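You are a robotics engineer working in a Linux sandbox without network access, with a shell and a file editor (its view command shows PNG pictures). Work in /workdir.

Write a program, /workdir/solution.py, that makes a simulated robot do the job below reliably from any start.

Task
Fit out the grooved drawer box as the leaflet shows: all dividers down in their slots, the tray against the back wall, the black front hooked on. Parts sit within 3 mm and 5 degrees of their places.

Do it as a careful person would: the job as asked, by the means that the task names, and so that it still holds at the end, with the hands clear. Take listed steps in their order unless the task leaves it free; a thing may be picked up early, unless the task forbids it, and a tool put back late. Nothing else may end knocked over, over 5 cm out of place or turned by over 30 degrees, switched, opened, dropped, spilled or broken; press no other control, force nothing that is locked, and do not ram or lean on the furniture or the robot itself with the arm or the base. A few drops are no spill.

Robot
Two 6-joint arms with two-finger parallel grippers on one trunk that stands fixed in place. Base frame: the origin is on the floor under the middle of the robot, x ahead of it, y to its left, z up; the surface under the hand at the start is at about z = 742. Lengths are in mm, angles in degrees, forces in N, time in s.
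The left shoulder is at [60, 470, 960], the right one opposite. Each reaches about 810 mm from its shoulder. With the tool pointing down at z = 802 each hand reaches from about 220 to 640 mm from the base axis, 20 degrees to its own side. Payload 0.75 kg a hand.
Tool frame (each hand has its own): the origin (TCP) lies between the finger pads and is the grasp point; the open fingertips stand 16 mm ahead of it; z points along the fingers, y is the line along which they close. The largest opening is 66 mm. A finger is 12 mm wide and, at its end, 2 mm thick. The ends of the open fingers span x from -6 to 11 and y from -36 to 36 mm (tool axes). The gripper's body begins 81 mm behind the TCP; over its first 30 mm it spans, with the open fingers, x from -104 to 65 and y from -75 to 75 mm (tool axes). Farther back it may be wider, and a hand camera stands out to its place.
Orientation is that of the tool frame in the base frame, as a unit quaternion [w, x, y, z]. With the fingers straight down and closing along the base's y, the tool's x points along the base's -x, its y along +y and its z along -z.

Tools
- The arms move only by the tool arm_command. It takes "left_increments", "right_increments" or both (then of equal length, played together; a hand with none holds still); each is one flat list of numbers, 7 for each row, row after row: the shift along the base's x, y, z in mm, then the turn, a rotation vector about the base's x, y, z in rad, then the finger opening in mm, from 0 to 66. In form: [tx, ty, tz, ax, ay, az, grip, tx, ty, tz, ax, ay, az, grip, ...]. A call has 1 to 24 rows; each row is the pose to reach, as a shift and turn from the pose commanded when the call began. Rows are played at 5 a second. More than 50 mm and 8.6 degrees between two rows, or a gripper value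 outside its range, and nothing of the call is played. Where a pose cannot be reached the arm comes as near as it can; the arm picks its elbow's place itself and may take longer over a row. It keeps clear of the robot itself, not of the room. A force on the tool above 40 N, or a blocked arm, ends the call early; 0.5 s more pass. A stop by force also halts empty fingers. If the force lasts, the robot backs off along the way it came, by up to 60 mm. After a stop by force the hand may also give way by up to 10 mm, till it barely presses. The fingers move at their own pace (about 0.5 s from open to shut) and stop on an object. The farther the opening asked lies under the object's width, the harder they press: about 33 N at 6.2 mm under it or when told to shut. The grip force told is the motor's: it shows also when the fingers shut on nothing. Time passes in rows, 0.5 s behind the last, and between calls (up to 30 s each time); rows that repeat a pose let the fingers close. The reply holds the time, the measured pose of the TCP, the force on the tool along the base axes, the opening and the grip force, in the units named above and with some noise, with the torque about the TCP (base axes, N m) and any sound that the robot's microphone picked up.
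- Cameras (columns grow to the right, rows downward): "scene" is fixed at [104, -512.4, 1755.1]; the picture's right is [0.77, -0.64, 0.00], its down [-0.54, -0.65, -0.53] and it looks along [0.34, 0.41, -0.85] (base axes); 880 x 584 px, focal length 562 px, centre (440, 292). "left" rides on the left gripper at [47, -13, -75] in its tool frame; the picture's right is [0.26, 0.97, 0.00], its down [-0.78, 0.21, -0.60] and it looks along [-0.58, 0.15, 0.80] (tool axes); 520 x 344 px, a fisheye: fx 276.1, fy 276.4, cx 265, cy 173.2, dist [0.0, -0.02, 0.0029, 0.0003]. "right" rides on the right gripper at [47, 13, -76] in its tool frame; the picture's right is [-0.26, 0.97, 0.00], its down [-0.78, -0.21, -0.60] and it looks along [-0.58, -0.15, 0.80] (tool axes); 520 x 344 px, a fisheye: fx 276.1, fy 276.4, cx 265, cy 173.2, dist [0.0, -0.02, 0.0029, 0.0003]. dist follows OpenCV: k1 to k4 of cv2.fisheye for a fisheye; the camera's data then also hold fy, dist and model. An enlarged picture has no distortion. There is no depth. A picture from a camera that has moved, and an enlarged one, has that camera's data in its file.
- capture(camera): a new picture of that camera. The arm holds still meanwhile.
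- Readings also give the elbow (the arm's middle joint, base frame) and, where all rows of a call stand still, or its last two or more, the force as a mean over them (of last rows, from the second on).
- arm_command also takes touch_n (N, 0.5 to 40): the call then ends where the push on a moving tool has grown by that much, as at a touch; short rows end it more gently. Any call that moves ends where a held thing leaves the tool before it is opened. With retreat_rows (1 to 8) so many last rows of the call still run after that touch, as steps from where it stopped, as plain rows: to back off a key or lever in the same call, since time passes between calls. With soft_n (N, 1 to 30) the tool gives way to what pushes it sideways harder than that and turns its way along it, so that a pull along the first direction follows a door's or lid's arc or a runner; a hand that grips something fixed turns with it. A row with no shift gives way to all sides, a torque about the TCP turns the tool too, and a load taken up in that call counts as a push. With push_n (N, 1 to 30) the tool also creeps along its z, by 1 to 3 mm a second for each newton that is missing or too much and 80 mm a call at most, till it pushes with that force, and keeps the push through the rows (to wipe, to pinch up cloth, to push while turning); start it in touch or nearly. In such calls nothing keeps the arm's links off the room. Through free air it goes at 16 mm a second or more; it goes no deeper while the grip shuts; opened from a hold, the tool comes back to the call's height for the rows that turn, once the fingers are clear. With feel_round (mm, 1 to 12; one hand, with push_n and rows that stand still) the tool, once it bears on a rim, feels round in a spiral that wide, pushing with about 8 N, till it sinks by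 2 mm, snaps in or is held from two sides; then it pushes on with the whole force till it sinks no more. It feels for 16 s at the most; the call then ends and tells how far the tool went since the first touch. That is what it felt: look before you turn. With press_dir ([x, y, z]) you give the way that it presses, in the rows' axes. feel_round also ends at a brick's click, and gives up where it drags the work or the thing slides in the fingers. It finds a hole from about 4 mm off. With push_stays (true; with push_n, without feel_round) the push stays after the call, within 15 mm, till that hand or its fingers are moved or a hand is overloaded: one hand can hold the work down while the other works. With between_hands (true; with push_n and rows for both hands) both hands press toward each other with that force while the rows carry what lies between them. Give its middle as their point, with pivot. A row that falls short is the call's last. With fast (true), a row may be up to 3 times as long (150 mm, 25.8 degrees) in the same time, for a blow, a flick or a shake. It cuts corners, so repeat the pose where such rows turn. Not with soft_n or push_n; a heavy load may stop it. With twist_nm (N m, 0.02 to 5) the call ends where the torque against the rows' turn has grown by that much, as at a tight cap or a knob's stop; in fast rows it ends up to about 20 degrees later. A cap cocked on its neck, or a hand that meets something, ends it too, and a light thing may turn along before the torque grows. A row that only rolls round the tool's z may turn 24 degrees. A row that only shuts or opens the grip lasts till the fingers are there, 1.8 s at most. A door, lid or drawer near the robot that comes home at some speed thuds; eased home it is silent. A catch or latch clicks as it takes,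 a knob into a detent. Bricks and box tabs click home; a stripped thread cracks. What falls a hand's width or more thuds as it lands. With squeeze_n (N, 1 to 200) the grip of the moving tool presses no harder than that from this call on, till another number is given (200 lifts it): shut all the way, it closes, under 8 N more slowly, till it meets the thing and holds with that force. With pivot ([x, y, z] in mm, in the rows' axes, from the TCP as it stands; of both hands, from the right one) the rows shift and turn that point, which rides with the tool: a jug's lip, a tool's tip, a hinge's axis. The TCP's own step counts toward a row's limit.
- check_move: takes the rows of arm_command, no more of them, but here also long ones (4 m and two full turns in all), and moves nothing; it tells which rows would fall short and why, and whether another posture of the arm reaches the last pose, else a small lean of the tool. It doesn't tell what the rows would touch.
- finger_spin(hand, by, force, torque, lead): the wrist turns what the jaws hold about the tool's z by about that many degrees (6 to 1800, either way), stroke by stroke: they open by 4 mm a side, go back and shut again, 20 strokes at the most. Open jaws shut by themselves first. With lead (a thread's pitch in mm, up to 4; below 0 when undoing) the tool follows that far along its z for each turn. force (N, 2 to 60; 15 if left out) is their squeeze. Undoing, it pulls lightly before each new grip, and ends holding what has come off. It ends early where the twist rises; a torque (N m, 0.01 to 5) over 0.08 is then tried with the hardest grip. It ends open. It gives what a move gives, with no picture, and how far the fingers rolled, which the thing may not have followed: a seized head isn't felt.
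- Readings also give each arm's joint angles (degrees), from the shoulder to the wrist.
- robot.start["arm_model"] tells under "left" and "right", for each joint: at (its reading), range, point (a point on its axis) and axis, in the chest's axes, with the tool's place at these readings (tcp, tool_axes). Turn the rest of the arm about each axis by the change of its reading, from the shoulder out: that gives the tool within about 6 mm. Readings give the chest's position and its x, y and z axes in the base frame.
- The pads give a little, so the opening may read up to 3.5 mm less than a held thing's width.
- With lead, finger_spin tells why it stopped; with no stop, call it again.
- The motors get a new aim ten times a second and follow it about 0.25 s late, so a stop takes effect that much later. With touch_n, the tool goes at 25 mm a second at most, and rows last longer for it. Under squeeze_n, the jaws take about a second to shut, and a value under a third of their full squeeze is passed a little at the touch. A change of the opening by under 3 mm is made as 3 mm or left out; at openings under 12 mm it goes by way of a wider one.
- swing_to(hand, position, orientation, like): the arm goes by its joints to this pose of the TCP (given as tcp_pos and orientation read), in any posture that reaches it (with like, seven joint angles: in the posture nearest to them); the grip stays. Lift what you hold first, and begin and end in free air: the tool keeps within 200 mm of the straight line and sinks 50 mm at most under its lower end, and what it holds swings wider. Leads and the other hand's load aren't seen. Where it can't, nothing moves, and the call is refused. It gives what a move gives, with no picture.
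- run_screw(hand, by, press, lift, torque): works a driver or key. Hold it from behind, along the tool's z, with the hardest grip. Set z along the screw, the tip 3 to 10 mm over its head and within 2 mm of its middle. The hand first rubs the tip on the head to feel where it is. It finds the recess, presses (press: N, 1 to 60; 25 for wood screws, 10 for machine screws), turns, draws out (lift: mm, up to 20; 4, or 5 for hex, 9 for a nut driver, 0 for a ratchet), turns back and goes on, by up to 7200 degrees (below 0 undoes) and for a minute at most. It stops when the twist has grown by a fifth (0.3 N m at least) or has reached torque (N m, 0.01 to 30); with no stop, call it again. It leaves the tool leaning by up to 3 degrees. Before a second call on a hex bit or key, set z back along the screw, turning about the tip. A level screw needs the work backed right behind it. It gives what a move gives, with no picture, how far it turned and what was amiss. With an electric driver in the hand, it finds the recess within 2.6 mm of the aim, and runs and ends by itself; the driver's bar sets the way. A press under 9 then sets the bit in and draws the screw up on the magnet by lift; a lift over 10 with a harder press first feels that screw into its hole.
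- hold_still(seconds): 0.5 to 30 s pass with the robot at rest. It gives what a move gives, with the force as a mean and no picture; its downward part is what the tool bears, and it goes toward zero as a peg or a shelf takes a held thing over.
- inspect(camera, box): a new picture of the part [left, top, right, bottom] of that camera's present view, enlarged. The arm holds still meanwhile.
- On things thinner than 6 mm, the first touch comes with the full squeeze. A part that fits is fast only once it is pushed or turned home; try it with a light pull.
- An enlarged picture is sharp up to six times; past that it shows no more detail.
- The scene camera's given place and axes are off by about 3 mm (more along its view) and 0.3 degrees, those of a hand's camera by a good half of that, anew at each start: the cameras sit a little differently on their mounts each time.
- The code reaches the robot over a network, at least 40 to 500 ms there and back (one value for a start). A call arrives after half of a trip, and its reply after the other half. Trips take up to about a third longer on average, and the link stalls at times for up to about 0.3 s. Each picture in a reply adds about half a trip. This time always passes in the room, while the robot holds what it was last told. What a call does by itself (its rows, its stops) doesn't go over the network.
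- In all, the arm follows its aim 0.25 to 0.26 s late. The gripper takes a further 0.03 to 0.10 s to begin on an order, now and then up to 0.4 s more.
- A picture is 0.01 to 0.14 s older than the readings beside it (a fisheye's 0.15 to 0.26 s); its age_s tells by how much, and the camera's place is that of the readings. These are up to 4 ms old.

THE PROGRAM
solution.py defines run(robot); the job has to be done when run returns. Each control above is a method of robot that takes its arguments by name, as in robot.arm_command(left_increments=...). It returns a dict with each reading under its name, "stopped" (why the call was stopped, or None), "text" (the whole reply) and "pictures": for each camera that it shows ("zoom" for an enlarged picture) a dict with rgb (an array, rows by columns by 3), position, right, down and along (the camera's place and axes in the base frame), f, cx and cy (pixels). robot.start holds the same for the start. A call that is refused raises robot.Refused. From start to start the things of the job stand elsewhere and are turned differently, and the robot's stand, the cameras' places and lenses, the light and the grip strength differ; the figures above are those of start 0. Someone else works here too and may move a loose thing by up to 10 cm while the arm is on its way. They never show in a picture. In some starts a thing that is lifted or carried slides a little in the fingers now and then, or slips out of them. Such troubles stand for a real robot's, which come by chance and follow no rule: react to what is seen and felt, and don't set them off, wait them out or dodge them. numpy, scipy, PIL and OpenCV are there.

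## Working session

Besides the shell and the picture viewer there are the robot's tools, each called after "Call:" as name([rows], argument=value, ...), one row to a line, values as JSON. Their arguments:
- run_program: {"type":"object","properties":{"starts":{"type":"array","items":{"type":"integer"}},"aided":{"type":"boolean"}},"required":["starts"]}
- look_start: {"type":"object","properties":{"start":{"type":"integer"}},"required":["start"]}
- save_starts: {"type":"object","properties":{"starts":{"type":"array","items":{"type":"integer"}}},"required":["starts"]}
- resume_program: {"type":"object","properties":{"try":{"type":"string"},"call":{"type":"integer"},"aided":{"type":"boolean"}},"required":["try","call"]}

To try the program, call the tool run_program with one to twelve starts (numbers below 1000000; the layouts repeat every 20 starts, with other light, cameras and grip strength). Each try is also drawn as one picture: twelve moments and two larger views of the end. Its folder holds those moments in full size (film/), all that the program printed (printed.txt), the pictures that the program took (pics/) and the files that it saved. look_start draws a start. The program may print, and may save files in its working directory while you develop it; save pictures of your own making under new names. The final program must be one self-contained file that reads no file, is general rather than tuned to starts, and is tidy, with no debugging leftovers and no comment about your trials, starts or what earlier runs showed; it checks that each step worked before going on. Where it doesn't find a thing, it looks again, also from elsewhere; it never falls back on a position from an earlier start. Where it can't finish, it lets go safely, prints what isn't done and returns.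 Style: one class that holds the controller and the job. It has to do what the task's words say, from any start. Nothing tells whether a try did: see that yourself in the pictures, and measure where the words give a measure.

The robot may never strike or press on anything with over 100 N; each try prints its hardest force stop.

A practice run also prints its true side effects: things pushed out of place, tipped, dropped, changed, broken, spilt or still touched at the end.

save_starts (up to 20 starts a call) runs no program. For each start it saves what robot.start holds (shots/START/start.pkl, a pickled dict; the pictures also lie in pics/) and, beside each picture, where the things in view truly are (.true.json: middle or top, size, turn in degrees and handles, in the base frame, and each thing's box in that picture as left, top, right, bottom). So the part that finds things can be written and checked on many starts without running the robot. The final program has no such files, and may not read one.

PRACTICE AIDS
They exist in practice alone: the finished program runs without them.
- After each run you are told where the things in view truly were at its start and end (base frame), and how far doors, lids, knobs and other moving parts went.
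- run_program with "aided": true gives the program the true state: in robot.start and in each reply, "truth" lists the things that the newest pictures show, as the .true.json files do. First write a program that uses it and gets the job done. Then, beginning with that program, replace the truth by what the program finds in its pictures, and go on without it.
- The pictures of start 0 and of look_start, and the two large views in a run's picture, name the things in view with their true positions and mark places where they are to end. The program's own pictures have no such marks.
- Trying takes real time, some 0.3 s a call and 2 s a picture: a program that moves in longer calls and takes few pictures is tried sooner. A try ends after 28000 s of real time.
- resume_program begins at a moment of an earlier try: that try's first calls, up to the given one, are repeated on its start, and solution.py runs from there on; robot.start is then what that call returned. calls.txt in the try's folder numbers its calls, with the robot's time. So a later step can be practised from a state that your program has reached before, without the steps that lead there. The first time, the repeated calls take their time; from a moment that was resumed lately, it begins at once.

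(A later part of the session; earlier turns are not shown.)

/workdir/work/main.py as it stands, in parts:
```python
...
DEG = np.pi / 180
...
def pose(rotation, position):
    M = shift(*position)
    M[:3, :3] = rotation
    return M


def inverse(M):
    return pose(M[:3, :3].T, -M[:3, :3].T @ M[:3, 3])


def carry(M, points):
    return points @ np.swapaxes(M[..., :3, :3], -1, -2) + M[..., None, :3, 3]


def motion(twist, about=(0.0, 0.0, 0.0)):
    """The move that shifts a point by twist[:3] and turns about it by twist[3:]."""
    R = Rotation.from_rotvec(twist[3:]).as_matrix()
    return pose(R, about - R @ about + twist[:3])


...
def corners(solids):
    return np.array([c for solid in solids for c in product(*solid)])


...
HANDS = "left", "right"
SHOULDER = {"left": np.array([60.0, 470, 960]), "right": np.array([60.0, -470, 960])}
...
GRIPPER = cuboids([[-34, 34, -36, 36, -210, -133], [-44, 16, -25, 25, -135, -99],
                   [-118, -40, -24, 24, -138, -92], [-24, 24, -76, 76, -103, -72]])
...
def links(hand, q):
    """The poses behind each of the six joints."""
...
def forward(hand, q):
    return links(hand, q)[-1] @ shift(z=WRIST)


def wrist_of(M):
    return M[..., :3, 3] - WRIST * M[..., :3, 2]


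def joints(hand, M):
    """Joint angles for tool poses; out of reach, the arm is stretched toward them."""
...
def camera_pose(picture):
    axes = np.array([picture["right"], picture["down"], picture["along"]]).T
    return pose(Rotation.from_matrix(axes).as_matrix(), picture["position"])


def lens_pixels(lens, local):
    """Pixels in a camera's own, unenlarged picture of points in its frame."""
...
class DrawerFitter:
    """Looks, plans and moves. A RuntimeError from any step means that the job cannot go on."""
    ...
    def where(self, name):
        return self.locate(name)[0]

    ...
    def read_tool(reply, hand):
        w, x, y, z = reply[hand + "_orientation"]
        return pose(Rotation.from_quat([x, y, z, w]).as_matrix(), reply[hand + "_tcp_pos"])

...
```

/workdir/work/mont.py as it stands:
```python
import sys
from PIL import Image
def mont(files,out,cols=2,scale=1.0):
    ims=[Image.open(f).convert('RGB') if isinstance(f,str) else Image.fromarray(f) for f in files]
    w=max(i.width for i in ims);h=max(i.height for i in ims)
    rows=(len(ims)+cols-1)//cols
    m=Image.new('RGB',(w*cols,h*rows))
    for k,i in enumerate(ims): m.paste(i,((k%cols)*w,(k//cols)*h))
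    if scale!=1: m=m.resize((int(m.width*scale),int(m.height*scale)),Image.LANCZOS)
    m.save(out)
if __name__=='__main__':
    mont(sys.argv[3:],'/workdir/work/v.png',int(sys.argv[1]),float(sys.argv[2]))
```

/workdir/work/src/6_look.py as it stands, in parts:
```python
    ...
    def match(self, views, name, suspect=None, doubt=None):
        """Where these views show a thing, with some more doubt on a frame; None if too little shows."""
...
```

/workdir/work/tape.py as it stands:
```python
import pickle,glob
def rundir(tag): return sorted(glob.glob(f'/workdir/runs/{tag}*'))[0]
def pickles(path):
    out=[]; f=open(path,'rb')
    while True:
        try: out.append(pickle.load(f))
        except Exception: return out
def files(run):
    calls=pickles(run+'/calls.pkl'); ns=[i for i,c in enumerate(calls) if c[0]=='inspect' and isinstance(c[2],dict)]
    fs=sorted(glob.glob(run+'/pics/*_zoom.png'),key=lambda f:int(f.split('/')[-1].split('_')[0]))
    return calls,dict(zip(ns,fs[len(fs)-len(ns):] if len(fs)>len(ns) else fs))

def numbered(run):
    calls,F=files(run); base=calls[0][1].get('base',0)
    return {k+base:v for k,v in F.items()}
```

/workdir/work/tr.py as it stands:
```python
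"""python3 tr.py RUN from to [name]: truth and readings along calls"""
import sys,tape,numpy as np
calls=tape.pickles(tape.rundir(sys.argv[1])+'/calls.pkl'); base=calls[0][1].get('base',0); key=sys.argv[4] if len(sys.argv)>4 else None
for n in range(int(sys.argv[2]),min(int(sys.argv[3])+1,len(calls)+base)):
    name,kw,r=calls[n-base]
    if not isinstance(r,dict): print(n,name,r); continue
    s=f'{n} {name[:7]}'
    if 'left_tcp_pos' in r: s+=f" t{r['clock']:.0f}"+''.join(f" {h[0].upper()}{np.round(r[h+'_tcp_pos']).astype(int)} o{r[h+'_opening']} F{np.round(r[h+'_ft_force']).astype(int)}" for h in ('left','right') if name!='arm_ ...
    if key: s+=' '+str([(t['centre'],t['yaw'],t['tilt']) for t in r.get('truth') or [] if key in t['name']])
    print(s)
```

```bash
cd /workdir/work; cat > j2.py <<'EOF'
import sys,tape,numpy as np
from main import *
np.set_printoptions(precision=0,suppress=True,linewidth=200)
calls=tape.pickles(tape.rundir(sys.argv[1])+'/calls.pkl'); h=sys.argv[2]; cmd=None
for n,(name,kw,r) in enumerate(calls):
    if not isinstance(r,dict) or h+'_tcp_pos' not in r: continue
    if name=='swing_to' and kw['hand']==h:
        w,x,y,z=kw['orientation']; cmd=pose(Rotation.from_quat([x,y,z,w]).as_matrix(),kw['position'])
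    if name=='arm_command' and h+'_increments' in kw and cmd is not None:
        rows=np.reshape(kw[h+'_increments'],(-1,7)); P=[motion(row[:6],cmd[:3,3])@cmd for row in rows]; cmd=P[-1]
        if int(sys.argv[3])<=n<=int(sys.argv[4]):
            Q=np.degrees(joints(h,np.array(P)))
            for p,q in list(zip(P,Q))[::3]+[(P[-1],Q[-1])]: print('   ',p[:3,3],q)
    if int(sys.argv[3])<=n<=int(sys.argv[4]): print(n,name,r[h+'_tcp_pos'],r[h+'_joint angles'],r['text'][:400].split('\n')[0])
EOF
python3 j2.py 025_start124 right 801 807; python3 tr.py 025_start124 800 812 front | cut -c1-250
```

```text
    [ 497. -304.  877.] [  17.   46.   57.   10.  102. -164.]
    [ 496. -304.  900.] [  17.   45.   55.   10.  105. -163.]
    [ 495. -304.  922.] [  17.   44.   53.   11.  108. -163.]
    [ 495. -305.  930.] [  17.   43.   52.   10.  109. -162.]
    [ 494. -305.  923.] [  17.   44.   52.   10.  109. -163.]
801 arm_command [491.6, -305.6, 903.2] [16.6, 46.1, 0.0, 53.2, 10.3, 108.6, -162.3] clock: 1681.0
    [ 496. -304.  941.] [  17.   44.   50.   11.  112. -162.]
    [ 492. -305.  984.] [  17.   42.   44.   12.  119. -160.]
    [ 483. -308. 1027.] [  17.   41.   38.   12.  126. -159.]
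    [ 480. -304. 1052.] [  17.   40.   34.   13.  128. -154.]
    [ 493. -285. 1040.] [  18.   41.   34.   14.  123. -142.]
    [ 506. -266. 1031.] [  19.   42.   34.   15.  117. -129.]
    [ 517. -246. 1033.] [  20.   41.   34.   16.  112. -117.]
    [ 529. -226. 1026.] [  21.   42.   34.   17.  106. -105.]
    [ 536. -213. 1035.] [ 22.  41.  34.  18. 103. -97.]
802 arm_command [483.9, -308.0, 1008.8] [16.6, 42.4, 0.0, 39.6, 12.0, 124.9, -159.2] clock: 1684.0
    [ 540. -206. 1036.] [ 22.  41.  34.  18. 101. -93.]
    [ 551. -185. 1030.] [ 23.  42.  34.  20.  95. -80.]
    [ 560. -166. 1044.] [ 24.  41.  33.  21.  90. -68.]
    [ 570. -146. 1042.] [ 25.  42.  34.  22.  84. -56.]
    [ 578. -127. 1060.] [ 27.  41.  33.  23.  79. -43.]
    [ 589. -122. 1005.] [ 26.  44.  39.  24.  73. -46.]
    [ 596. -119.  962.] [ 26.  46.  44.  25.  66. -49.]
    [ 600. -119.  918.] [ 26.  47.  49.  25.  60. -52.]
    [ 600. -119.  918.] [ 26.  47.  49.  25.  60. -52.]
803 arm_command [552.5, -222.8, 928.8] [12.5, 43.9, 0.0, 57.5, 42.7, 84.6, -124.6] clock: 1689.6
    [ 601. -118.  927.] [ 26.  47.  49.  25.  60. -52.]
    [ 601. -118.  927.] [ 26.  47.  49.  25.  60. -52.]
804 arm_command [551.7, -223.0, 928.4] [12.5, 43.6, 0.0, 58.0, 42.4, 84.4, -125.0] clock: 1690.6
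805 swing_to [550.7, -223.3, 928.9] [12.7, 43.4, 0.0, 58.1, 41.9, 84.4, -125.2] clock: 1692.1
    [ 555. -223.  969.] [  12.   41.   55.   43.   87. -124.]
    [ 553. -222. 1009.] [  12.   40.   49.   43.   92. -119.]
    [ 554. -218. 1020.] [  13.   41.   45.   42.   94. -113.]
    [ 561. -206. 1015.] [  15.   42.   43.   39.   91. -104.]
    [ 567. -193. 1010.] [ 17.  42.  42.  37.  89. -95.]
    [ 574. -181. 1007.] [ 18.  43.  41.  34.  86. -87.]
    [ 580. -168. 1004.] [ 20.  44.  39.  32.  83. -78.]
    [ 585. -155. 1002.] [ 22.  45.  38.  29.  81. -69.]
    [ 589. -146. 1001.] [ 23.  45.  37.  28.  79. -63.]
806 arm_command [585.6, -149.1, 985.2] [22.9, 45.8, 0.0, 38.8, 27.5, 79.2, -63.5] clock: 1697.7
    [ 590. -141. 1001.] [ 24.  45.  37.  27.  78. -60.]
    [ 595. -127. 1001.] [ 25.  46.  35.  24.  75. -51.]
    [ 598. -117.  985.] [ 27.  47.  38.  24.  71. -47.]
    [ 601. -117.  945.] [ 26.  47.  45.  25.  64. -50.]
    [ 600. -119.  918.] [ 26.  47.  50.  25.  60. -52.]
    [ 601. -119.  927.] [ 26.  46.  49.  25.  60. -52.]
807 arm_command [595.1, -121.7, 896.8] [26.5, 48.5, 0.0, 50.6, 25.1, 60.0, -51.9] clock: 1701.5
800 arm_com t1678 R[ 491 -305  854] o18.9 F[ 4  1 -1] [([485.0, -306.0, 806.0], -89.0, 0), ([485.0, -307.0, 754.0], -89.0, 0)]
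801 arm_com t1681 R[ 492 -306  903] o18.9 F[19  6 -4] [([485.0, -307.0, 855.0], -90.0, 1), ([485.0, -308.0, 754.0], -89.0, 0)]
802 arm_com t1684 R[ 484 -308 1009] o18.9 F[  7   3 -10] [([478.0, -308.0, 960.0], -90.0, 0), ([485.0, -308.0, 754.0], -89.0, 0)]
803 arm_com t1690 R[ 552 -223  929] o18.9 F[ 8 -2 18] [([548.0, -202.0, 886.0], -143.0, 20), ([485.0, -308.0, 754.0], -89.0, 0)]
804 arm_com t1691 R[ 552 -223  928] o18.9 F[12  0 12] [([548.0, -202.0, 886.0], -143.0, 21), ([485.0, -308.0, 754.0], -89.0, 0)]
805 swing_t t1692 L[ 433  167 1015] o65.9 F[2 0 1] R[ 551 -223  929] o18.9 F[-9 -1 -6] [([547.0, -203.0, 885.0], -142.0, 21), ([485.0, -308.0, 754.0], -89.0, 0)]
806 arm_com t1698 R[ 586 -149  985] o18.9 F[-19  -9  -7] [([588.0, -139.0, 937.0], 176.0, 6), ([485.0, -308.0, 754.0], -89.0, 0)]
807 arm_com t1702 R[ 595 -122  897] o18.9 F[ 5  2 -4] [([598.0, -112.0, 848.0], 161.0, 5), ([485.0, -308.0, 754.0], -89.0, 0)]
808 arm_com t1709 L[385 128 907] o65.9 F[10 -9 -1] [([599.0, -112.0, 849.0], 161.0, 5), ([485.0, -308.0, 754.0], -89.0, 0)]
809 arm_com t1714 L[375  14 972] o65.9 F[  4 -11  -3] [([599.0, -113.0, 850.0], 161.0, 5), ([485.0, -308.0, 754.0], -89.0, 0)]
810 arm_com t1717 L[356 -20 998] o65.9 F[ 2 -4 -1] [([599.0, -113.0, 850.0], 161.0, 5), ([485.0, -308.0, 754.0], -89.0, 0)]
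811 inspect [([599.0, -113.0, 850.0], 161.0, 5), ([485.0, -308.0, 754.0], -89.0, 0)]
812 hold_st t1719 L[356 -20 999] o65.9 F[ 1 -4 -1] R[ 596 -122  898] o18.9 F[ 5  2 -5] [([599.0, -113.0, 850.0], 161.0, 5), ([485.0, -308.0, 754.0], -89.0, 0)]
```

```bash
cd /workdir/work; python3 - <<'EOF'
import tape,glob,re,collections
calls=tape.pickles(tape.rundir('025_start124')+'/calls.pkl')
print(calls[802][2]['text']); print(calls[802][2].keys())
C=collections.Counter()
for run in sorted(glob.glob('/workdir/runs/02[0-9]_*/calls.pkl')+glob.glob('/workdir/runs/01[5-9]_*/calls.pkl')):
    for n,(name,kw,r) in enumerate(tape.pickles(run)):
        if isinstance(r,dict):
            for l in r.get('text','').split('\n'):
                if not re.match(r'(left_|right_|clock|chest)',l) and name!='inspect':
                    k=re.sub(r'-?[\d.]+','#',l)[:150]; C[k]+=1
                    if 'short' in l or 'reach' in l: print(run.split('/')[3],n,name,l[:250])
for k,v in C.most_common(): print(v,k)
EOF
```

```text
clock: 1684.0
left_tcp_pos: [433.0, 167.1, 1015.2]
left_orientation: [-0.394, -0.076, 0.831, -0.385]
left_ft_force: [0.2, 0.0, 0.0]
left_ft_torque: [-0.02, 0.01, 0.03]
left_opening: 65.9
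left_grip_force: 0.1
left_joint angles: [18.4, 36.7, 0.0, 67.0, 61.4, 104.1, 29.0]
left_elbow: [276.0, 397.8, 1165.0]
right_tcp_pos: [483.9, -308.0, 1008.8]
right_orientation: [-0.019, 0.968, 0.002, -0.251]
right_ft_force: [7.1, 2.7, -10.0]
right_ft_torque: [0.43, -1.47, -0.3]
right_opening: 18.9
right_grip_force: 21.0
right_joint angles: [16.6, 42.4, 0.0, 39.6, 12.0, 124.9, -159.2]
right_elbow: [296.0, -400.0, 1142.0]
right hand out of reach, approached as far as the arm can: row 8 (row 8: joint 5 at its end (1 is at the shoulder); short by 9.0 mm and 0.0 degrees)
right joints allow a turn about the tool's z of: [330.0, -10.0]
chest position: [0.1, -0.1, 960.0]
chest axes: [[1.0, 0.0, -0.0001], [0.0, 1.0, 0.0], [0.0001, 0.0, 1.0]]
dict_keys(['stopped', 'text', 'clock', 'left_tcp_pos', 'left_orientation', 'left_ft_force', 'left_ft_torque', 'left_opening', 'left_grip_force', 'left_joint angles', 'left_elbow', 'right_tcp_pos', 'right_orientation', 'right_ft_force', 'right_ft_torque', 'right_opening', 'right_grip_force', 'right_joint angles', 'right_elbow', 'right hand out of reach, approached as far as the arm can', "right joints allow a turn about the tool's z of", 'chest position', 'chest axes', 'truth', 'pictures'])
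018_start51 573 arm_command left hand out of reach, approached as far as the arm can: row 8 (row 8: the arm would meet the robot's body; short by 4.0 mm and 0.0 degrees)
020_start61 158 arm_command left hand out of reach, approached as far as the arm can: row 8 (row 8: joint 5 at its end (1 is at the shoulder); short by 24.0 mm and 0.0 degrees)
025_start104 772 arm_command right hand out of reach, approached as far as the arm can: row 8 (row 8: joint 5 at its end (1 is at the shoulder); short by 8.0 mm and 0.0 degrees)
025_start116 658 arm_command left hand out of reach, approached as far as the arm can: row 19 (row 19: the arm would meet the robot's body; short by 11.0 mm and 0.0 degrees)
025_start124 802 arm_command right hand out of reach, approached as far as the arm can: row 8 (row 8: joint 5 at its end (1 is at the shoulder); short by 9.0 mm and 0.0 degrees)
7263 left joints allow a turn about the tool's z of: [#, #]
4370 right joints allow a turn about the tool's z of: [#, #]
611 stops so far: #, the hardest at # N
8 stopped in row # (left hand): the held thing left the tool; the commanded pose is now the measured one
5 stopped in row # (left hand): the force on the tool passed its limit at # N (the readings are from after the stop); the commanded pose is now the meas
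2 left hand out of reach, approached as far as the arm can: row # (row #: the arm would meet the robot's body; short by # mm and # degrees)
2 right hand out of reach, approached as far as the arm can: row # (row #: joint # at its end (# is at the shoulder); short by # mm and # degrees)
1 taken
1 left hand out of reach, approached as far as the arm can: row # (row #: joint # at its end (# is at the shoulder); short by # mm and # degrees)
```

```bash
cd /workdir/work; python3 j2.py 025_start116 left 657 660; grep -n "^\[65[0-9]\|^\[66[0-5]" ../runs/025_start116/log.txt; python3 j2.py 018_start51 left 572 574;  grep -n "^\[57[0-9]" ../runs/018_start51/log.txt
```

```text
    [ 413.  304. 1102.] [-47.   7.  87.  48.  97.  78.]
    [ 403.  268. 1103.] [-53.   9.  85.  50.  98.  81.]
    [ 388.  233. 1104.] [-59.  10.  84.  52.  98.  84.]
    [ 370.  198. 1105.] [-64.  12.  83.  54.  98.  88.]
    [ 348.  164. 1107.] [-70.  13.  82.  56.  98.  91.]
    [ 322.  133. 1108.] [-75.  14.  81.  58.  99.  95.]
    [ 292.  103. 1109.] [-81.  16.  79.  60.  99.  98.]
    [ 259.   76. 1110.] [-86.  17.  78.  62.  99. 101.]
    [ 235.   60. 1110.] [-90.  18.  77.  63.  99. 103.]
657 arm_command [234.5, 60.2, 1103.2] [90.1, 18.9, 0.0, 77.7, -62.5, 99.1, -103.3] clock: 1321.7
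    [ 222.   53. 1111.] [-92.  19.  77.  64.  99. 105.]
    [ 183.   32. 1112.] [-98.  20.  76.  66.  99. 108.]
    [ 141.   16. 1112.] [-103.   22.   74.   68.  100.  111.]
    [  97.    4. 1113.] [-109.   23.   73.   70.  100.  115.]
    [  50.   -4. 1114.] [-114.   25.   72.   71.  100.  118.]
    [  42.  -27. 1094.] [-114.   31.   66.   71.  100.  118.]
    [  32.  -48. 1073.] [-114.   37.   59.   71.  100.  119.]
    [  33.  -46. 1077.] [-114.   36.   60.   71.  100.  118.]
    [  33.  -46. 1077.] [-114.   36.   60.   71.  100.  118.]
658 arm_command [33.7, -40.2, 1072.6] [114.3, 35.0, 0.0, 62.6, -71.1, 100.0, -118.3] clock: 1326.3
660 hold_still [33.5, -40.7, 1073.0] [114.3, 35.1, 0.0, 62.4, -71.1, 100.0, -118.5] clock: 1327.7
707:[653 t1296] watch left tray False
708:[653 t1296] travel left [  33.  -49. 1058.]
717:[664 t1330] hover tray right (0, -5.0)
    [ 262.  181. 1106.] [-84.   0. 101.  58.  98.  86.]
    [ 236.  157. 1109.] [-89.   2. 100.  61.  98.  89.]
    [ 206.  135. 1112.] [-95.   3.  99.  63.  98.  93.]
    [ 174.  116. 1115.] [-101.    4.   99.   65.   98.   97.]
    [ 139.  101. 1117.] [-107.    5.   98.   67.   99.  100.]
    [ 101.   89. 1120.] [-113.    6.   97.   69.   99.  104.]
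    [  62.   80. 1123.] [-118.    7.   97.   72.   99.  108.]
    [  39.   62. 1120.] [-120.   12.   92.   72.  100.  110.]
    [  31.   47. 1116.] [-120.   15.   88.   73.  100.  110.]
572 arm_command [31.9, 47.5, 1107.6] [120.1, 15.2, 0.0, 89.4, -72.0, 99.3, -109.6] clock: 1003.5
    [  26.   39. 1113.] [-120.   17.   86.   73.  100.  110.]
    [  13.   17. 1103.] [-120.   23.   79.   73.  101.  111.]
    [  -1.   -4. 1090.] [-120.   28.   73.   73.  101.  112.]
    [  -3.  -11. 1085.] [-120.   30.   71.   73.  101.  112.]
    [  -3.  -10. 1086.] [-120.   29.   71.   73.  101.  112.]
573 arm_command [-1.1, -5.9, 1078.4] [120.3, 29.1, 0.0, 73.4, -72.5, 100.7, -111.6] clock: 1005.7
648:[579 t1009] hover tray right (0, -5.0)
```

```bash
cd /workdir/work; python3 - <<'EOF'
import tape,numpy as np,cv2
from main import *
from PIL import Image
ims=[]
for tag in '025_start116','025_start124':
    calls=tape.pickles(tape.rundir(tag)+'/calls.pkl'); p=calls[0][2]['pictures']['scene']; M=camera_pose(p); print(M[:3,3])
    im=np.ascontiguousarray(p['rgb'])
    for x in range(-400,201,100):
        for y in range(-400,401,100):
            u=lens_pixels(p,carry(inverse(M),np.array([[x,y,790.]])))[0]
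            cv2.circle(im,tuple(int(v) for v in u),2,(255,0,0) if x or y else (0,255,0),-1)
            if y==0: cv2.putText(im,str(x),tuple(int(v) for v in u),0,.4,(255,255,0))
    ims.append(im)
Image.fromarray(np.vstack(ims)).save('v.png')
q=np.radians([-114.3,35,62.6,71.1,100,118.3]); T=forward('left',q); print(wrist_of(T), carry(T,corners(GRIPPER)).min(0))
q=np.radians([-120.3,29.1,73.4,72.5,100.7,111.6]); T=forward('left',q); print(wrist_of(T), carry(T,corners(GRIPPER)).min(0))
EOF
```

```text
[-201.1 1040.8 2239.2]
[-221.9  890.3 1741.2]
[-153.25418789   -2.30567182 1131.91221942] [-178.1488737   -97.07691757  998.67565596]
[-187.63353595   46.22599234 1128.23851082] [-210.93526182  -57.39175595  996.73529352]
```

View /workdir/work/v.png

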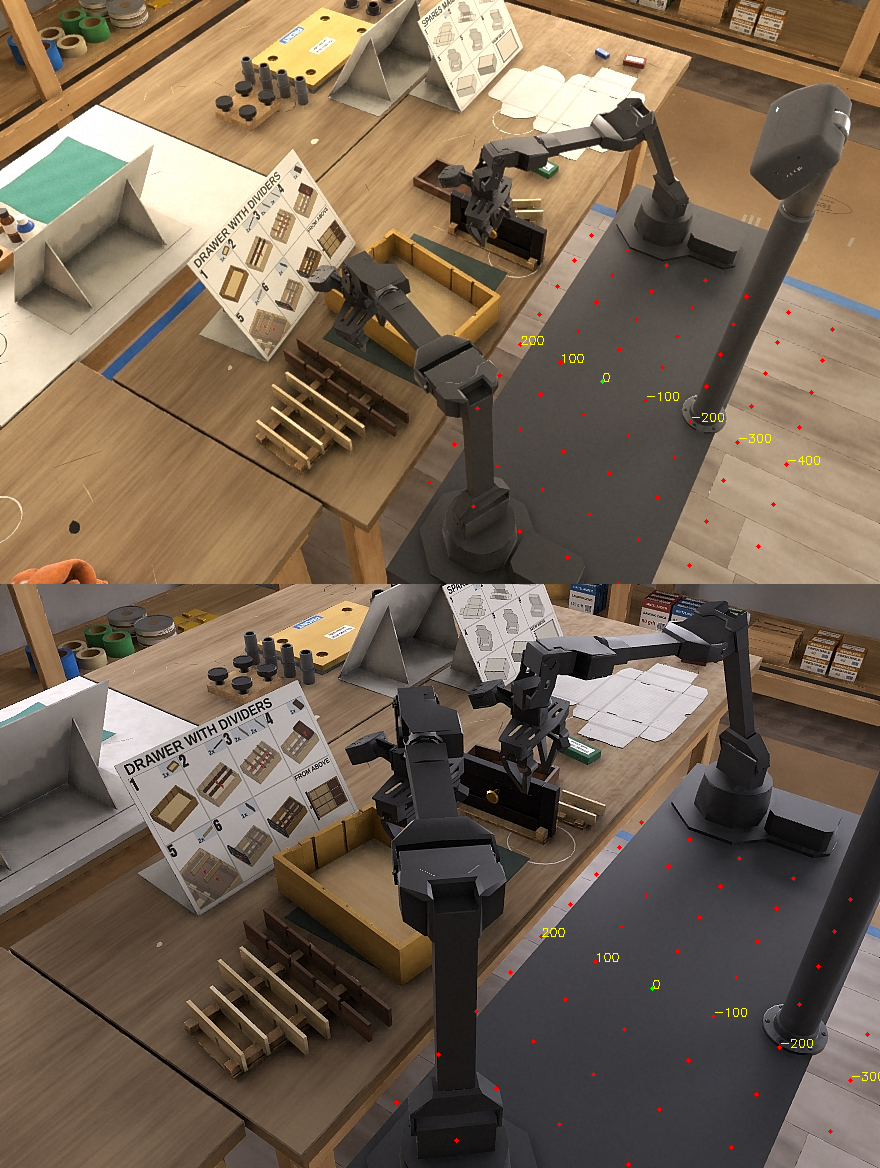

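```bash
cd /workdir/work; L=../runs/025_start116/log.txt; awk '/\[321\] read/{p=1} /place cross divider 2/{p=0} p' $L | cut -c1-150 | grep -v settle | head -120; cat fits.py
```

```text
      [321] read [ 0.2  0.2 -0.5] [0.2 0.1 0.3]
    #322r #323r box: 0.80 n211 d[ 0.1  0.  -0.1][-0.  0. -0.]
    #322r #323r cross divider 1: 0.93 n35 d[ 0.1 -0.   0.2][-0.   0.2 -0. ]
    #322r #323r cross divider 1 wide: 0.97 n35 d[ 0.5 -0.   0.1][-0.2  0.2  0. ]
    [324] ends cross divider 1 [ 0.3  0.2 -0. ] [0.3 0.1 0.2] roll 0.1 grip [ 0.   0.1 22.4] p-2.1 r-0.3 y-0.1 F[-0.6, 0.1, -0.8]
[324 t635] watch right cross divider 1 True
[324 t635] travel right [ 191.  -48. 1051.]
    #327r box: 0.83 n233 d[-0.8  1.6  0.2][ 0.1  0.  -0.2]
    #327r cross divider 1: 0.67 n41 d[ 0.   0.4 -0.1][0.2 0.1 0.2]
    #327r cross divider 1 wide: 0.85 n37 d[-2.1  0.4  0.8][ 0.9 -0.2  0. ]
    #329r #330r box: 0.88 n119 d[ 0.2 -0.2 -0. ][-0.  0.  0.]
    #329r #330r cross divider 1: 0.79 n35 d[-2.   0.5 -1.3][-0.1  0.3  0.1]
    #329r #330r cross divider 1 wide: 0.53 n39 d[-4.  -0.4 -0.9][-1.1  0.2  0.1]
    [331] ends cross divider 1 [-3.5  1.   0. ] [-3.5  1.3  0.5] roll 0.9 grip [ 4.  -0.2 22.7] p-2.0 r-1.0 y0.1 F[-0.3, -0.1, -0.5]
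      [333] read [-3.5  1.   0. ] [-3.5  1.3  0.5]
    #334r box: 0.95 n88 d[ 0.3 -0.8  0. ][-0.   0.   0.1]
    #334r cross divider 1: 0.84 n26 d[ 0.1  0.  -0.4][0.  0.5 0. ]
    [335] ends cross divider 1 [-3.5  1.1  0.5] [-3.5  1.3 -0.7] roll 0.9 grip [ 3.8  1.3 92.3] p-1.5 r-1.0 y0.4 F[3.7, -8.4, -0.7]
[335 t656] watch right cross divider 1 True
[335 t656] travel right [ 425. -187.  964.]
    #339r box: 0.87 n255 d[-0.4  2.  -1.2][ 0.1  0.  -0.1]
    #339r cross divider 1: 0.93 n42 d[ 0.  -0.   0.1][ 0.1 -0.2 -0.1]
    #341r #342r box: 0.67 n88 d[-0.1  0.2 -0.2][0.  0.1 0. ]
    #341r #342r cross divider 1: 0.76 n63 d[ 0.   0.3 -0.7][-0.3  0.   0. ]
    [343] ends cross divider 1 [-3.4  1.2 -0.4] [-3.4  1.3 -0.8] roll 0.7 grip [ 3.9  1.  94.7] p-1.7 r-0.8 y0.2 F[-1.3, 1.8, -0.2]
   insert -> None 20.9s
[343 t673] pick cross divider 1
[344 t677] travel left [309.  41. 884.] True
    #346s box: 0.89 n278 d[-0.3  0.8  0.1][0. 0. 0.]
    #347l box: 0.77 n175 d[-0.6 -0.3 -0.6][-0.1  0.  -0.1]
    #347l cross divider 1: 0.67 n42 d[ 0.  -0.1 -0. ][-0.1 -0.   0. ]
    #351l box: 0.73 n52 d[-0.1 -0.  -0.1][-0. -0.  0.]
    #351l cross divider 1: 0.67 n42 d[ 0.1 -0.2 -0.2][-0.  -0.1  0.1]
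    [354] jaws left 5.0 22.8N
   pick -> left 1.5s
[354 t691] insert cross divider 1 left
[354 t691] watch right cross divider 1 False
[354 t691] travel right [ 115.   34. 1021.]
    #358r box: 0.73 n190 d[-0.4 -3.5  0.2][-0.4 -0.   0. ]
    #358r cross divider 1: 0.98 n33 d[ 0. -0.  0.][-0.   0.2 -0.1]
    #358r cross divider 1 wide: 0.91 n47 d[ 3.4 -2.8 -0.9][-5.1  0.3  0. ]
    #360r #361r box: 0.47 n133 d[ 0.3 -0.  -0.2][0. 0. 0.]
    #360r #361r box wide: 0.84 n134 d[ 0.5  2.1 -0.2][ 0.1 -0.  -0. ]
    #360r #361r box arm: 0.86 n134 d[ 0.5  2.2 -0.6][ 0.2 -0.1 -0.1]
    #360r #361r cross divider 1: 0.76 n33 d[ 0.1 -0.2 -0.3][-0.1 -0.1  0. ]
    #360r #361r cross divider 1 wide: 0.87 n35 d[ 4.6 -0.1 -0.7][-0.2 -0.2 -0. ]
    [362] ends cross divider 1 [-0.2  1.5 -0.7] [-0.2  1.   0.3] roll 0.4 grip [-4.3 -0.  24.3] p0.1 r0.3 y-0.1 F[0.4, -0.5, -0.5]
      [364] read [-0.2  1.5 -0.7] [-0.2  1.   0.3]
    #365r #366r box: 0.84 n139 d[-0.1 -0.3 -0.1][ 0. -0. -0.]
    #365r #366r cross divider 1: 0.82 n71 d[-0.  -3.4 -0.8][-5.3  0.4  0.3]
    [367] ends cross divider 1 [-0.2 -2.5 -0.8] [-0.2 -1.9 -1.3] roll -4.9 grip [-5.1 -5.4 95.6] p0.4 r5.5 y0.5 F[-1.7, 3.0, -1.9]
[367 t718] watch right cross divider 1 True
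[367 t718] travel right [ 478.  -80. 1012.]
    #371r box: 0.83 n227 d[-2.1 -2.3  0.4][-0.   0.2  0. ]
    #371r cross divider 1: 0.95 n50 d[-0.1 -0.8  0.9][ 0.2 -0.2 -0.2]
    #373r #374r box: 0.89 n99 d[-0.  -0.1  0.1][ 0.  -0.1 -0. ]
    #373r #374r cross divider 1: 0.90 n50 d[-0.  -0.1  0.1][0. 0. 0.]
    [375] ends cross divider 1 [-0.3 -2.9  0. ] [-0.3 -2.9  0. ] roll -4.7 grip [-3.6 -4.2 96.7] p0.4 r5.4 y0.3 F[-0.4, -0.3, -0.3]
   insert -> None 6.9s
[375 t738] pick cross divider 1
[376 t742] travel left [318.  38. 884.] True
    #379s box: 0.87 n288 d[-0.4 -1.1 -0.1][-0.  0.  0.]
    #380l box: 0.68 n134 d[-0.3  0.  -0.2][ 0. -0.  0.]
    #380l cross divider 1: 0.69 n40 d[-0.  -0.1 -0.1][-0.  0. -0.]
    #384l box: 0.70 n55 d[-0.1 -0.2 -0.1][ 0. -0.  0.]
    #384l cross divider 1: 0.68 n41 d[-0.  -0.1 -0.1][-0.  0. -0.]
    [387] jaws left 5.2 22.9N
   pick -> left 1.2s
[387 t761] insert cross divider 1 left
[387 t761] watch right cross divider 1 False
[387 t761] travel right [ 142.  -66. 1022.]
    #391r box: 0.71 n303 d[-0.5 -1.5  0.3][-0.2 -0.  -0. ]
    #391r cross divider 1: 0.32 n41 d[-4.4 -0.1  0. ][0.2 0.1 0.2]
    #391r cross divider 1 wide: 0.73 n29 d[ 0.1 -0.2 -6.1][ 0.4 -0.2 -0. ]
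    #393r #394r box: 0.63 n110 d[-0.2  0.3 -0.2][0. 0. 0.]
    #393r #394r cross divider 1: 0.72 n28 d[1.6 0.1 0.1][ 0.2 -0.  -0. ]
    #393r #394r cross divider 1 wide: 0.51 n50 d[1.6 1.  7.1][2.1 0.4 0.4]
    [395] ends cross divider 1 [ 1.7 -2.4 -6.1] [ 1.7 -2.9 -5.4] roll -4.0 grip [-2.3  0.3 29. ] p-0.2 r-0.6 y0.0 F[-1.0, 2.9, 0.4]
      [397] read [ 1.7 -2.4 -6.1] [ 1.7 -2.9 -5.4]
    #398r #399r box: 0.88 n127 d[-0.   0.1  0. ][ 0.  0. -0.]
    #398r #399r cross divider 1: 0.75 n50 d[-0.4  0.3  4.5][0.3 0.1 0.1]
    [400] ends cross divider 1 [ 1.3 -2.1 -1.4] [ 1.3 -2.2 -1.2] roll -3.7 grip [-1.9 -4.3 95.9] p0.0 r-0.7 y0.0 F[-2.0, 3.6, -1.5]
[400 t790] watch right cross divider 1 True
[400 t790] travel right [ 479.  -80. 1012.]
    #404r box: 0.85 n213 d[-1.6 -0.9 -0.2][-0.   0.2 -0.1]
    #404r cross divider 1: 0.89 n57 d[ 0.1 -0.1  1.2][1.3 0.  0. ]
    #406r #407r box: 0.73 n91 d[ 0.  -0.1  0.1][ 0. -0. -0.]
    #406r #407r cross divider 1: 0.69 n71 d[-0.1  0.6  0.6][ 1.8 -0.  -0. ]
    [408] ends cross divider 1 [ 1.2 -1.4  0.3] [ 1.2 -1.5  0.4] roll -0.7 grip [-1.2  0.5 95.7] p0.2 r-3.6 y-0.0 F[-0.2, 0.9, -1.5]
   insert -> None 7.6s
"""python3 fits.py RUN n1 n2 ... [-c cols] [-s scale] [-raw]"""
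import sys,pickle,glob,numpy as np,cv2
from PIL import Image
from mont import mont
a=sys.argv[1:]; cols=3; sc=1.0; raw='-raw' in a
if raw: a.remove('-raw')
if '-c' in a: i=a.index('-c'); cols=int(a[i+1]); del a[i:i+2]
if '-s' in a: i=a.index('-s'); sc=float(a[i+1]); del a[i:i+2]
run=glob.glob(f'/workdir/runs/{a[0]}*')[0]; recs=[]
f=open(run+'/fits/all.pkl','rb')
while True:
    try: recs.append(pickle.load(f))
    except EOFError: break
import tape; F=tape.numbered(run)
ims=[]
for n in map(int,a[1:]):
    im=np.array(Image.open(F[n]).convert('RGB')); im=np.clip((im/255.)**.75*255,0,255).astype(np.uint8)
    im=cv2.resize(im,None,fx=sc,fy=sc,interpolation=cv2.INTER_CUBIC if sc>1 else cv2.INTER_AREA); best={}
    for r in recs:
        if r[0]==n and r[5]>best.get(r[1],[0]*6)[5]: best[r[1]]=r
    for r in ([] if raw else best.values()):
        for p,q,w in zip(*r[2:5]): cv2.line(im,tuple(np.rint(((p+.5)*sc-.5)*16).astype(int)),tuple(np.rint(((q+.5)*sc-.5)*16).astype(int)),(0,255,255) if w>.4 else (255,0,255),1,cv2.LINE_AA,4)
    cv2.putText(im,f'#{n} '+' '.join(f'{k[:5]} {r[5]:.2f}' for k,r in best.items()),(4,14),0,.45,(255,255,255),1); ims.append(im)
mont(ims,'/workdir/work/v.png',min(cols,len(ims)))
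```

```bash
cd /workdir/work; python3 fits.py 025_start116 322 323 327 329 330 339 360 361 365 366 391 406 -s 1.0
```

```text
(no output)
```

View /workdir/work/v.png

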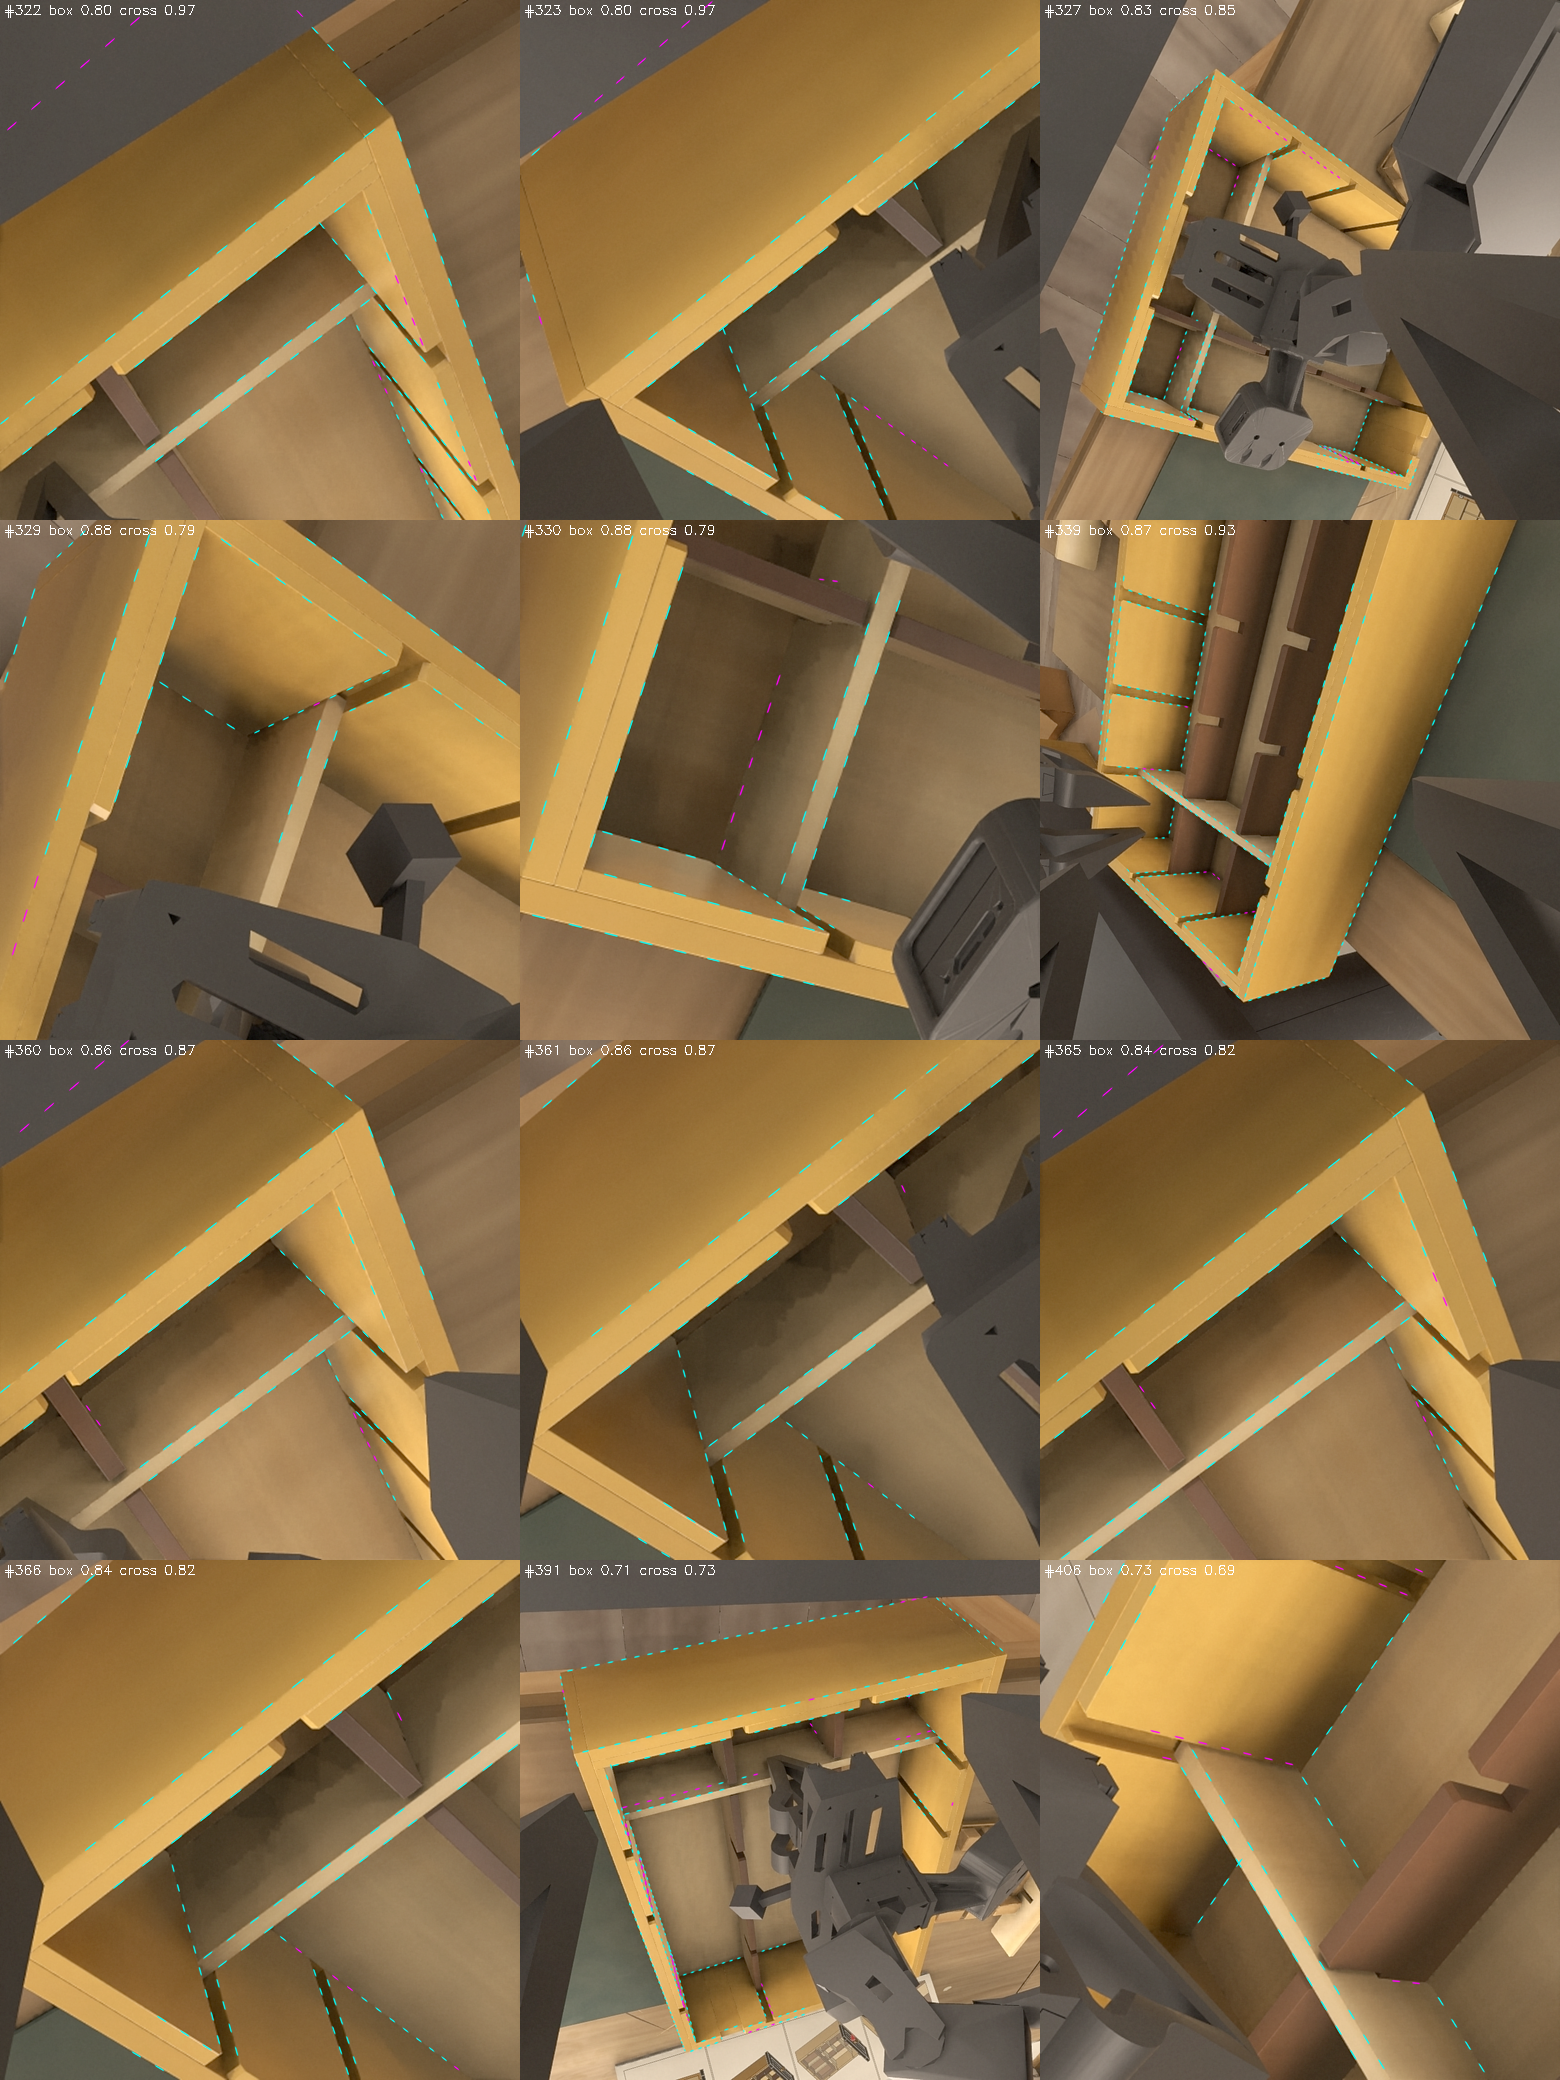

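```bash
cd /workdir/work; cat > j3.py <<'EOF'
"""friction bands: reading minus the leading command, after clear one-way moves"""
import sys,tape,glob,pickle,numpy as np,re
from main import *
rows=[]
for run in sorted(glob.glob('/workdir/runs/02[35]_*')+glob.glob('/workdir/runs/020_*')):
    calls=tape.pickles(run+'/calls.pkl'); cmd={}; q0={}
    for n,(name,kw,r) in enumerate(calls):
        if not isinstance(r,dict): continue
        for h in HANDS:
            if h+'_tcp_pos' not in r: continue
            T=DrawerFitter.read_tool(r,h); q=joints(h,T)
            if name=='swing_to' and kw['hand']==h:
                w,x,y,z=kw['orientation']; cmd[h]=pose(Rotation.from_quat([x,y,z,w]).as_matrix(),kw['position'])
            if name=='arm_command' and h+'_increments' in kw and cmd.get(h) is not None:
                R=np.reshape(kw[h+'_increments'],(-1,7)); P=[motion(row[:6],cmd[h][:3,3])@cmd[h] for row in R]; cmd[h]=P[-1]
                if r['stopped'] or 'out of reach' in r['text']: cmd[h]=None
                elif len(P)>=6 and T[2,3]>870:
                    Q=joints(h,np.array(P))
                    if np.abs(Q[-2]-Q[-3]).max()<1e-4 and np.abs(Q[-1]-Q[-2]).max()>1e-3:
                        L=links(h,q); o=r[h+'_opening']
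                        for j in range(6):
                            d=Q[-4,j]-Q[max(0,len(Q)-7),j]
                            lead=Q[-2,j]-Q[-1,j]
                            if abs(q[j]-q0[h][j])>2*DEG and abs(d)>.5*DEG and lead*d>0 and abs(lead)>1e-4:
                                out=lambda p,k:np.hypot(*(p[:2]-SHOULDER[h][:2]))-np.hypot(*(L[k][:2,3]-SHOULDER[h][:2]))*np.sign(q[1]+.2 if k==2 else 1)
                                rows.append((int(run.split('start')[1]),h=='left',j,np.sign(d),np.degrees(q[j]-Q[-2,j]),np.degrees(abs(d))/3,0 if o>25 else 2 if o>15 else 1,out(wrist_of(T),1),out(T[:3,3],1),out(wrist_of(T),2),out(T[:3,3],2)))
            q0[h]=q
A=np.array(rows); np.save('bands.npy',A)
np.set_printoptions(precision=2,suppress=True,linewidth=200)
for j in range(6):
    print('joint',j+1)
    for s in np.unique(A[:,0]):
        line=f'{s:4.0f}'
        for h in 1,0:
            B=A[(A[:,0]==s)&(A[:,1]==h)&(A[:,2]==j)&(A[:,6]<2)]
            a,b=(np.median(B[B[:,3]==w,4]) for w in (1,-1))
            line+=f'   sag {(a+b)/2:+.2f} fric {(b-a)/2:.2f} sd {np.std(B[:,4]-np.where(B[:,3]>0,a,b)):.2f} n{len(B)}'
        if j in(1,2) or s>110: print(line)
EOF
python3 j3.py
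```

```text
joint 1
 114   sag +nan fric nan sd nan n0   sag +nan fric nan sd nan n0
 116   sag +nan fric nan sd nan n0   sag +nan fric nan sd nan n0
 119   sag +nan fric nan sd 0.06 n2   sag -0.02 fric -0.05 sd 0.08 n3
 124   sag +nan fric nan sd 0.00 n1   sag +0.09 fric 0.01 sd 0.00 n2
 136   sag +nan fric nan sd 0.00 n1   sag +nan fric nan sd 0.00 n1
 139   sag +nan fric nan sd nan n0   sag +nan fric nan sd nan n0
joint 2
  42   sag +1.22 fric 0.96 sd 0.19 n10   sag +1.21 fric 0.66 sd 0.23 n8
  52   sag +1.10 fric 0.57 sd 0.15 n6   sag +1.06 fric 0.68 sd 0.23 n6
  61   sag +1.21 fric 0.74 sd 0.34 n5   sag +0.96 fric 0.51 sd 0.19 n5
  65   sag +1.03 fric 0.69 sd 0.15 n10   sag +1.04 fric 0.72 sd 0.19 n11
  77   sag +1.30 fric 0.77 sd 0.14 n9   sag +0.95 fric 0.67 sd 0.24 n6
  78   sag +1.10 fric 0.69 sd 0.33 n10   sag +0.98 fric 0.79 sd 0.24 n11
  86   sag +0.92 fric 0.68 sd 0.22 n6   sag +0.94 fric 0.68 sd 0.12 n9
 104   sag +0.98 fric 0.69 sd 0.13 n18   sag +1.08 fric 0.82 sd 0.14 n14
 107   sag +0.96 fric 0.76 sd 0.23 n11   sag +1.23 fric 0.94 sd 0.46 n12
 108   sag +1.27 fric 1.04 sd 0.53 n8   sag +1.11 fric 0.89 sd 0.13 n8
 109   sag +1.29 fric 0.78 sd 0.25 n9   sag +0.93 fric 0.87 sd 0.14 n7
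 114   sag +1.10 fric 0.84 sd 0.20 n13   sag +0.92 fric 0.90 sd 0.34 n6
 116   sag +0.99 fric 0.71 sd 0.13 n6   sag +1.09 fric 0.85 sd 0.25 n11
 119   sag +0.95 fric 0.70 sd 0.35 n8   sag +1.01 fric 0.58 sd 0.12 n9
 124   sag +0.99 fric 0.68 sd 0.23 n12   sag +1.16 fric 0.78 sd 0.35 n9
 136   sag +0.97 fric 0.72 sd 0.37 n9   sag +1.20 fric 0.82 sd 0.11 n8
 139   sag +0.94 fric 0.61 sd 0.23 n11   sag +1.13 fric 0.71 sd 0.28 n11
joint 3
  42   sag +0.54 fric 0.25 sd 0.30 n15   sag +0.60 fric 0.20 sd 0.31 n9
  52   sag +0.48 fric 0.50 sd 0.17 n10   sag +0.57 fric 0.34 sd 0.07 n5
  61   sag +0.14 fric 0.29 sd 0.21 n10   sag +0.24 fric 0.60 sd 0.10 n5
  65   sag +0.53 fric 0.38 sd 0.16 n14   sag +0.32 fric 0.52 sd 0.23 n11
  77   sag +0.22 fric 0.40 sd 0.23 n10   sag +0.37 fric 0.51 sd 0.21 n6
  78   sag +0.35 fric 0.50 sd 0.19 n13   sag +0.53 fric 0.47 sd 0.20 n11
  86   sag +0.62 fric 0.40 sd 0.30 n11   sag +0.45 fric 0.46 sd 0.19 n8
 104   sag +0.40 fric 0.41 sd 0.18 n20   sag +0.42 fric 0.43 sd 0.25 n14
 107   sag +0.46 fric 0.22 sd 0.22 n14   sag +0.91 fric 0.51 sd 0.42 n12
 108   sag +0.34 fric 0.36 sd 0.19 n12   sag +0.70 fric 0.62 sd 0.28 n9
 109   sag +0.32 fric 0.27 sd 0.25 n11   sag +0.66 fric 0.35 sd 0.23 n7
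 114   sag +0.48 fric 0.55 sd 0.22 n15   sag +0.50 fric 0.42 sd 0.13 n7
 116   sag +0.47 fric 0.36 sd 0.17 n10   sag +0.47 fric 0.52 sd 0.24 n12
 119   sag +0.49 fric 0.38 sd 0.20 n10   sag +0.49 fric 0.38 sd 0.13 n10
 124   sag +0.47 fric 0.46 sd 0.27 n12   sag +0.27 fric 0.43 sd 0.31 n11
 136   sag +0.47 fric 0.36 sd 0.18 n13   sag +0.76 fric 0.38 sd 0.38 n8
 139   sag +0.39 fric 0.52 sd 0.36 n12   sag +0.24 fric 0.61 sd 0.47 n12
joint 4
 114   sag +nan fric nan sd 0.00 n1   sag +nan fric nan sd nan n0
 116   sag +nan fric nan sd nan n0   sag +nan fric nan sd nan n0
 119   sag +nan fric nan sd 0.00 n1   sag +nan fric nan sd 0.00 n1
 124   sag +nan fric nan sd nan n0   sag -0.06 fric 0.30 sd 0.20 n3
 136   sag +nan fric nan sd nan n0   sag +nan fric nan sd 0.00 n1
 139   sag +nan fric nan sd nan n0   sag +nan fric nan sd nan n0
joint 5
 114   sag +0.14 fric 0.20 sd 0.22 n12   sag +0.04 fric 0.27 sd 0.09 n6
 116   sag +0.09 fric 0.29 sd 0.14 n10   sag -0.06 fric 0.31 sd 0.18 n9
 119   sag +0.10 fric 0.22 sd 0.10 n11   sag -0.05 fric 0.14 sd 0.14 n8
 124   sag +0.01 fric 0.20 sd 0.27 n11   sag +0.12 fric 0.25 sd 0.17 n10
 136   sag +0.07 fric 0.26 sd 0.22 n12   sag -0.51 fric 0.12 sd 0.31 n8
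 139   sag -0.03 fric 0.49 sd 0.25 n13   sag +0.08 fric 0.37 sd 0.23 n9
joint 6
 114   sag +nan fric nan sd 0.00 n1   sag +nan fric nan sd 0.00 n1
 116   sag +nan fric nan sd 0.00 n1   sag +0.10 fric 0.21 sd 0.18 n5
 119   sag +0.23 fric -0.02 sd 0.00 n2   sag +0.05 fric 0.05 sd 0.07 n4
 124   sag -0.09 fric 0.26 sd 0.07 n4   sag +0.03 fric 0.27 sd 0.16 n6
 136   sag -0.12 fric 0.32 sd 0.00 n2   sag +nan fric nan sd 0.17 n3
 139   sag +nan fric nan sd nan n0   sag -0.43 fric 0.00 sd 0.07 n6
numpy/_core/fromnumeric.py:3860: RuntimeWarning: Mean of empty slice.
  return _methods._mean(a, axis=axis, dtype=dtype,
numpy/_core/_methods.py:144: RuntimeWarning: invalid value encountered in scalar divide
  ret = ret.dtype.type(ret / rcount)
numpy/_core/_methods.py:222: RuntimeWarning: Degrees of freedom <= 0 for slice
  ret = _var(a, axis=axis, dtype=dtype, out=out, ddof=ddof,
numpy/_core/_methods.py:180: RuntimeWarning: invalid value encountered in divide
  arrmean = um.true_divide(arrmean, div, out=arrmean,
numpy/_core/_methods.py:214: RuntimeWarning: invalid value encountered in scalar divide
  ret = ret.dtype.type(ret / rcount)
```

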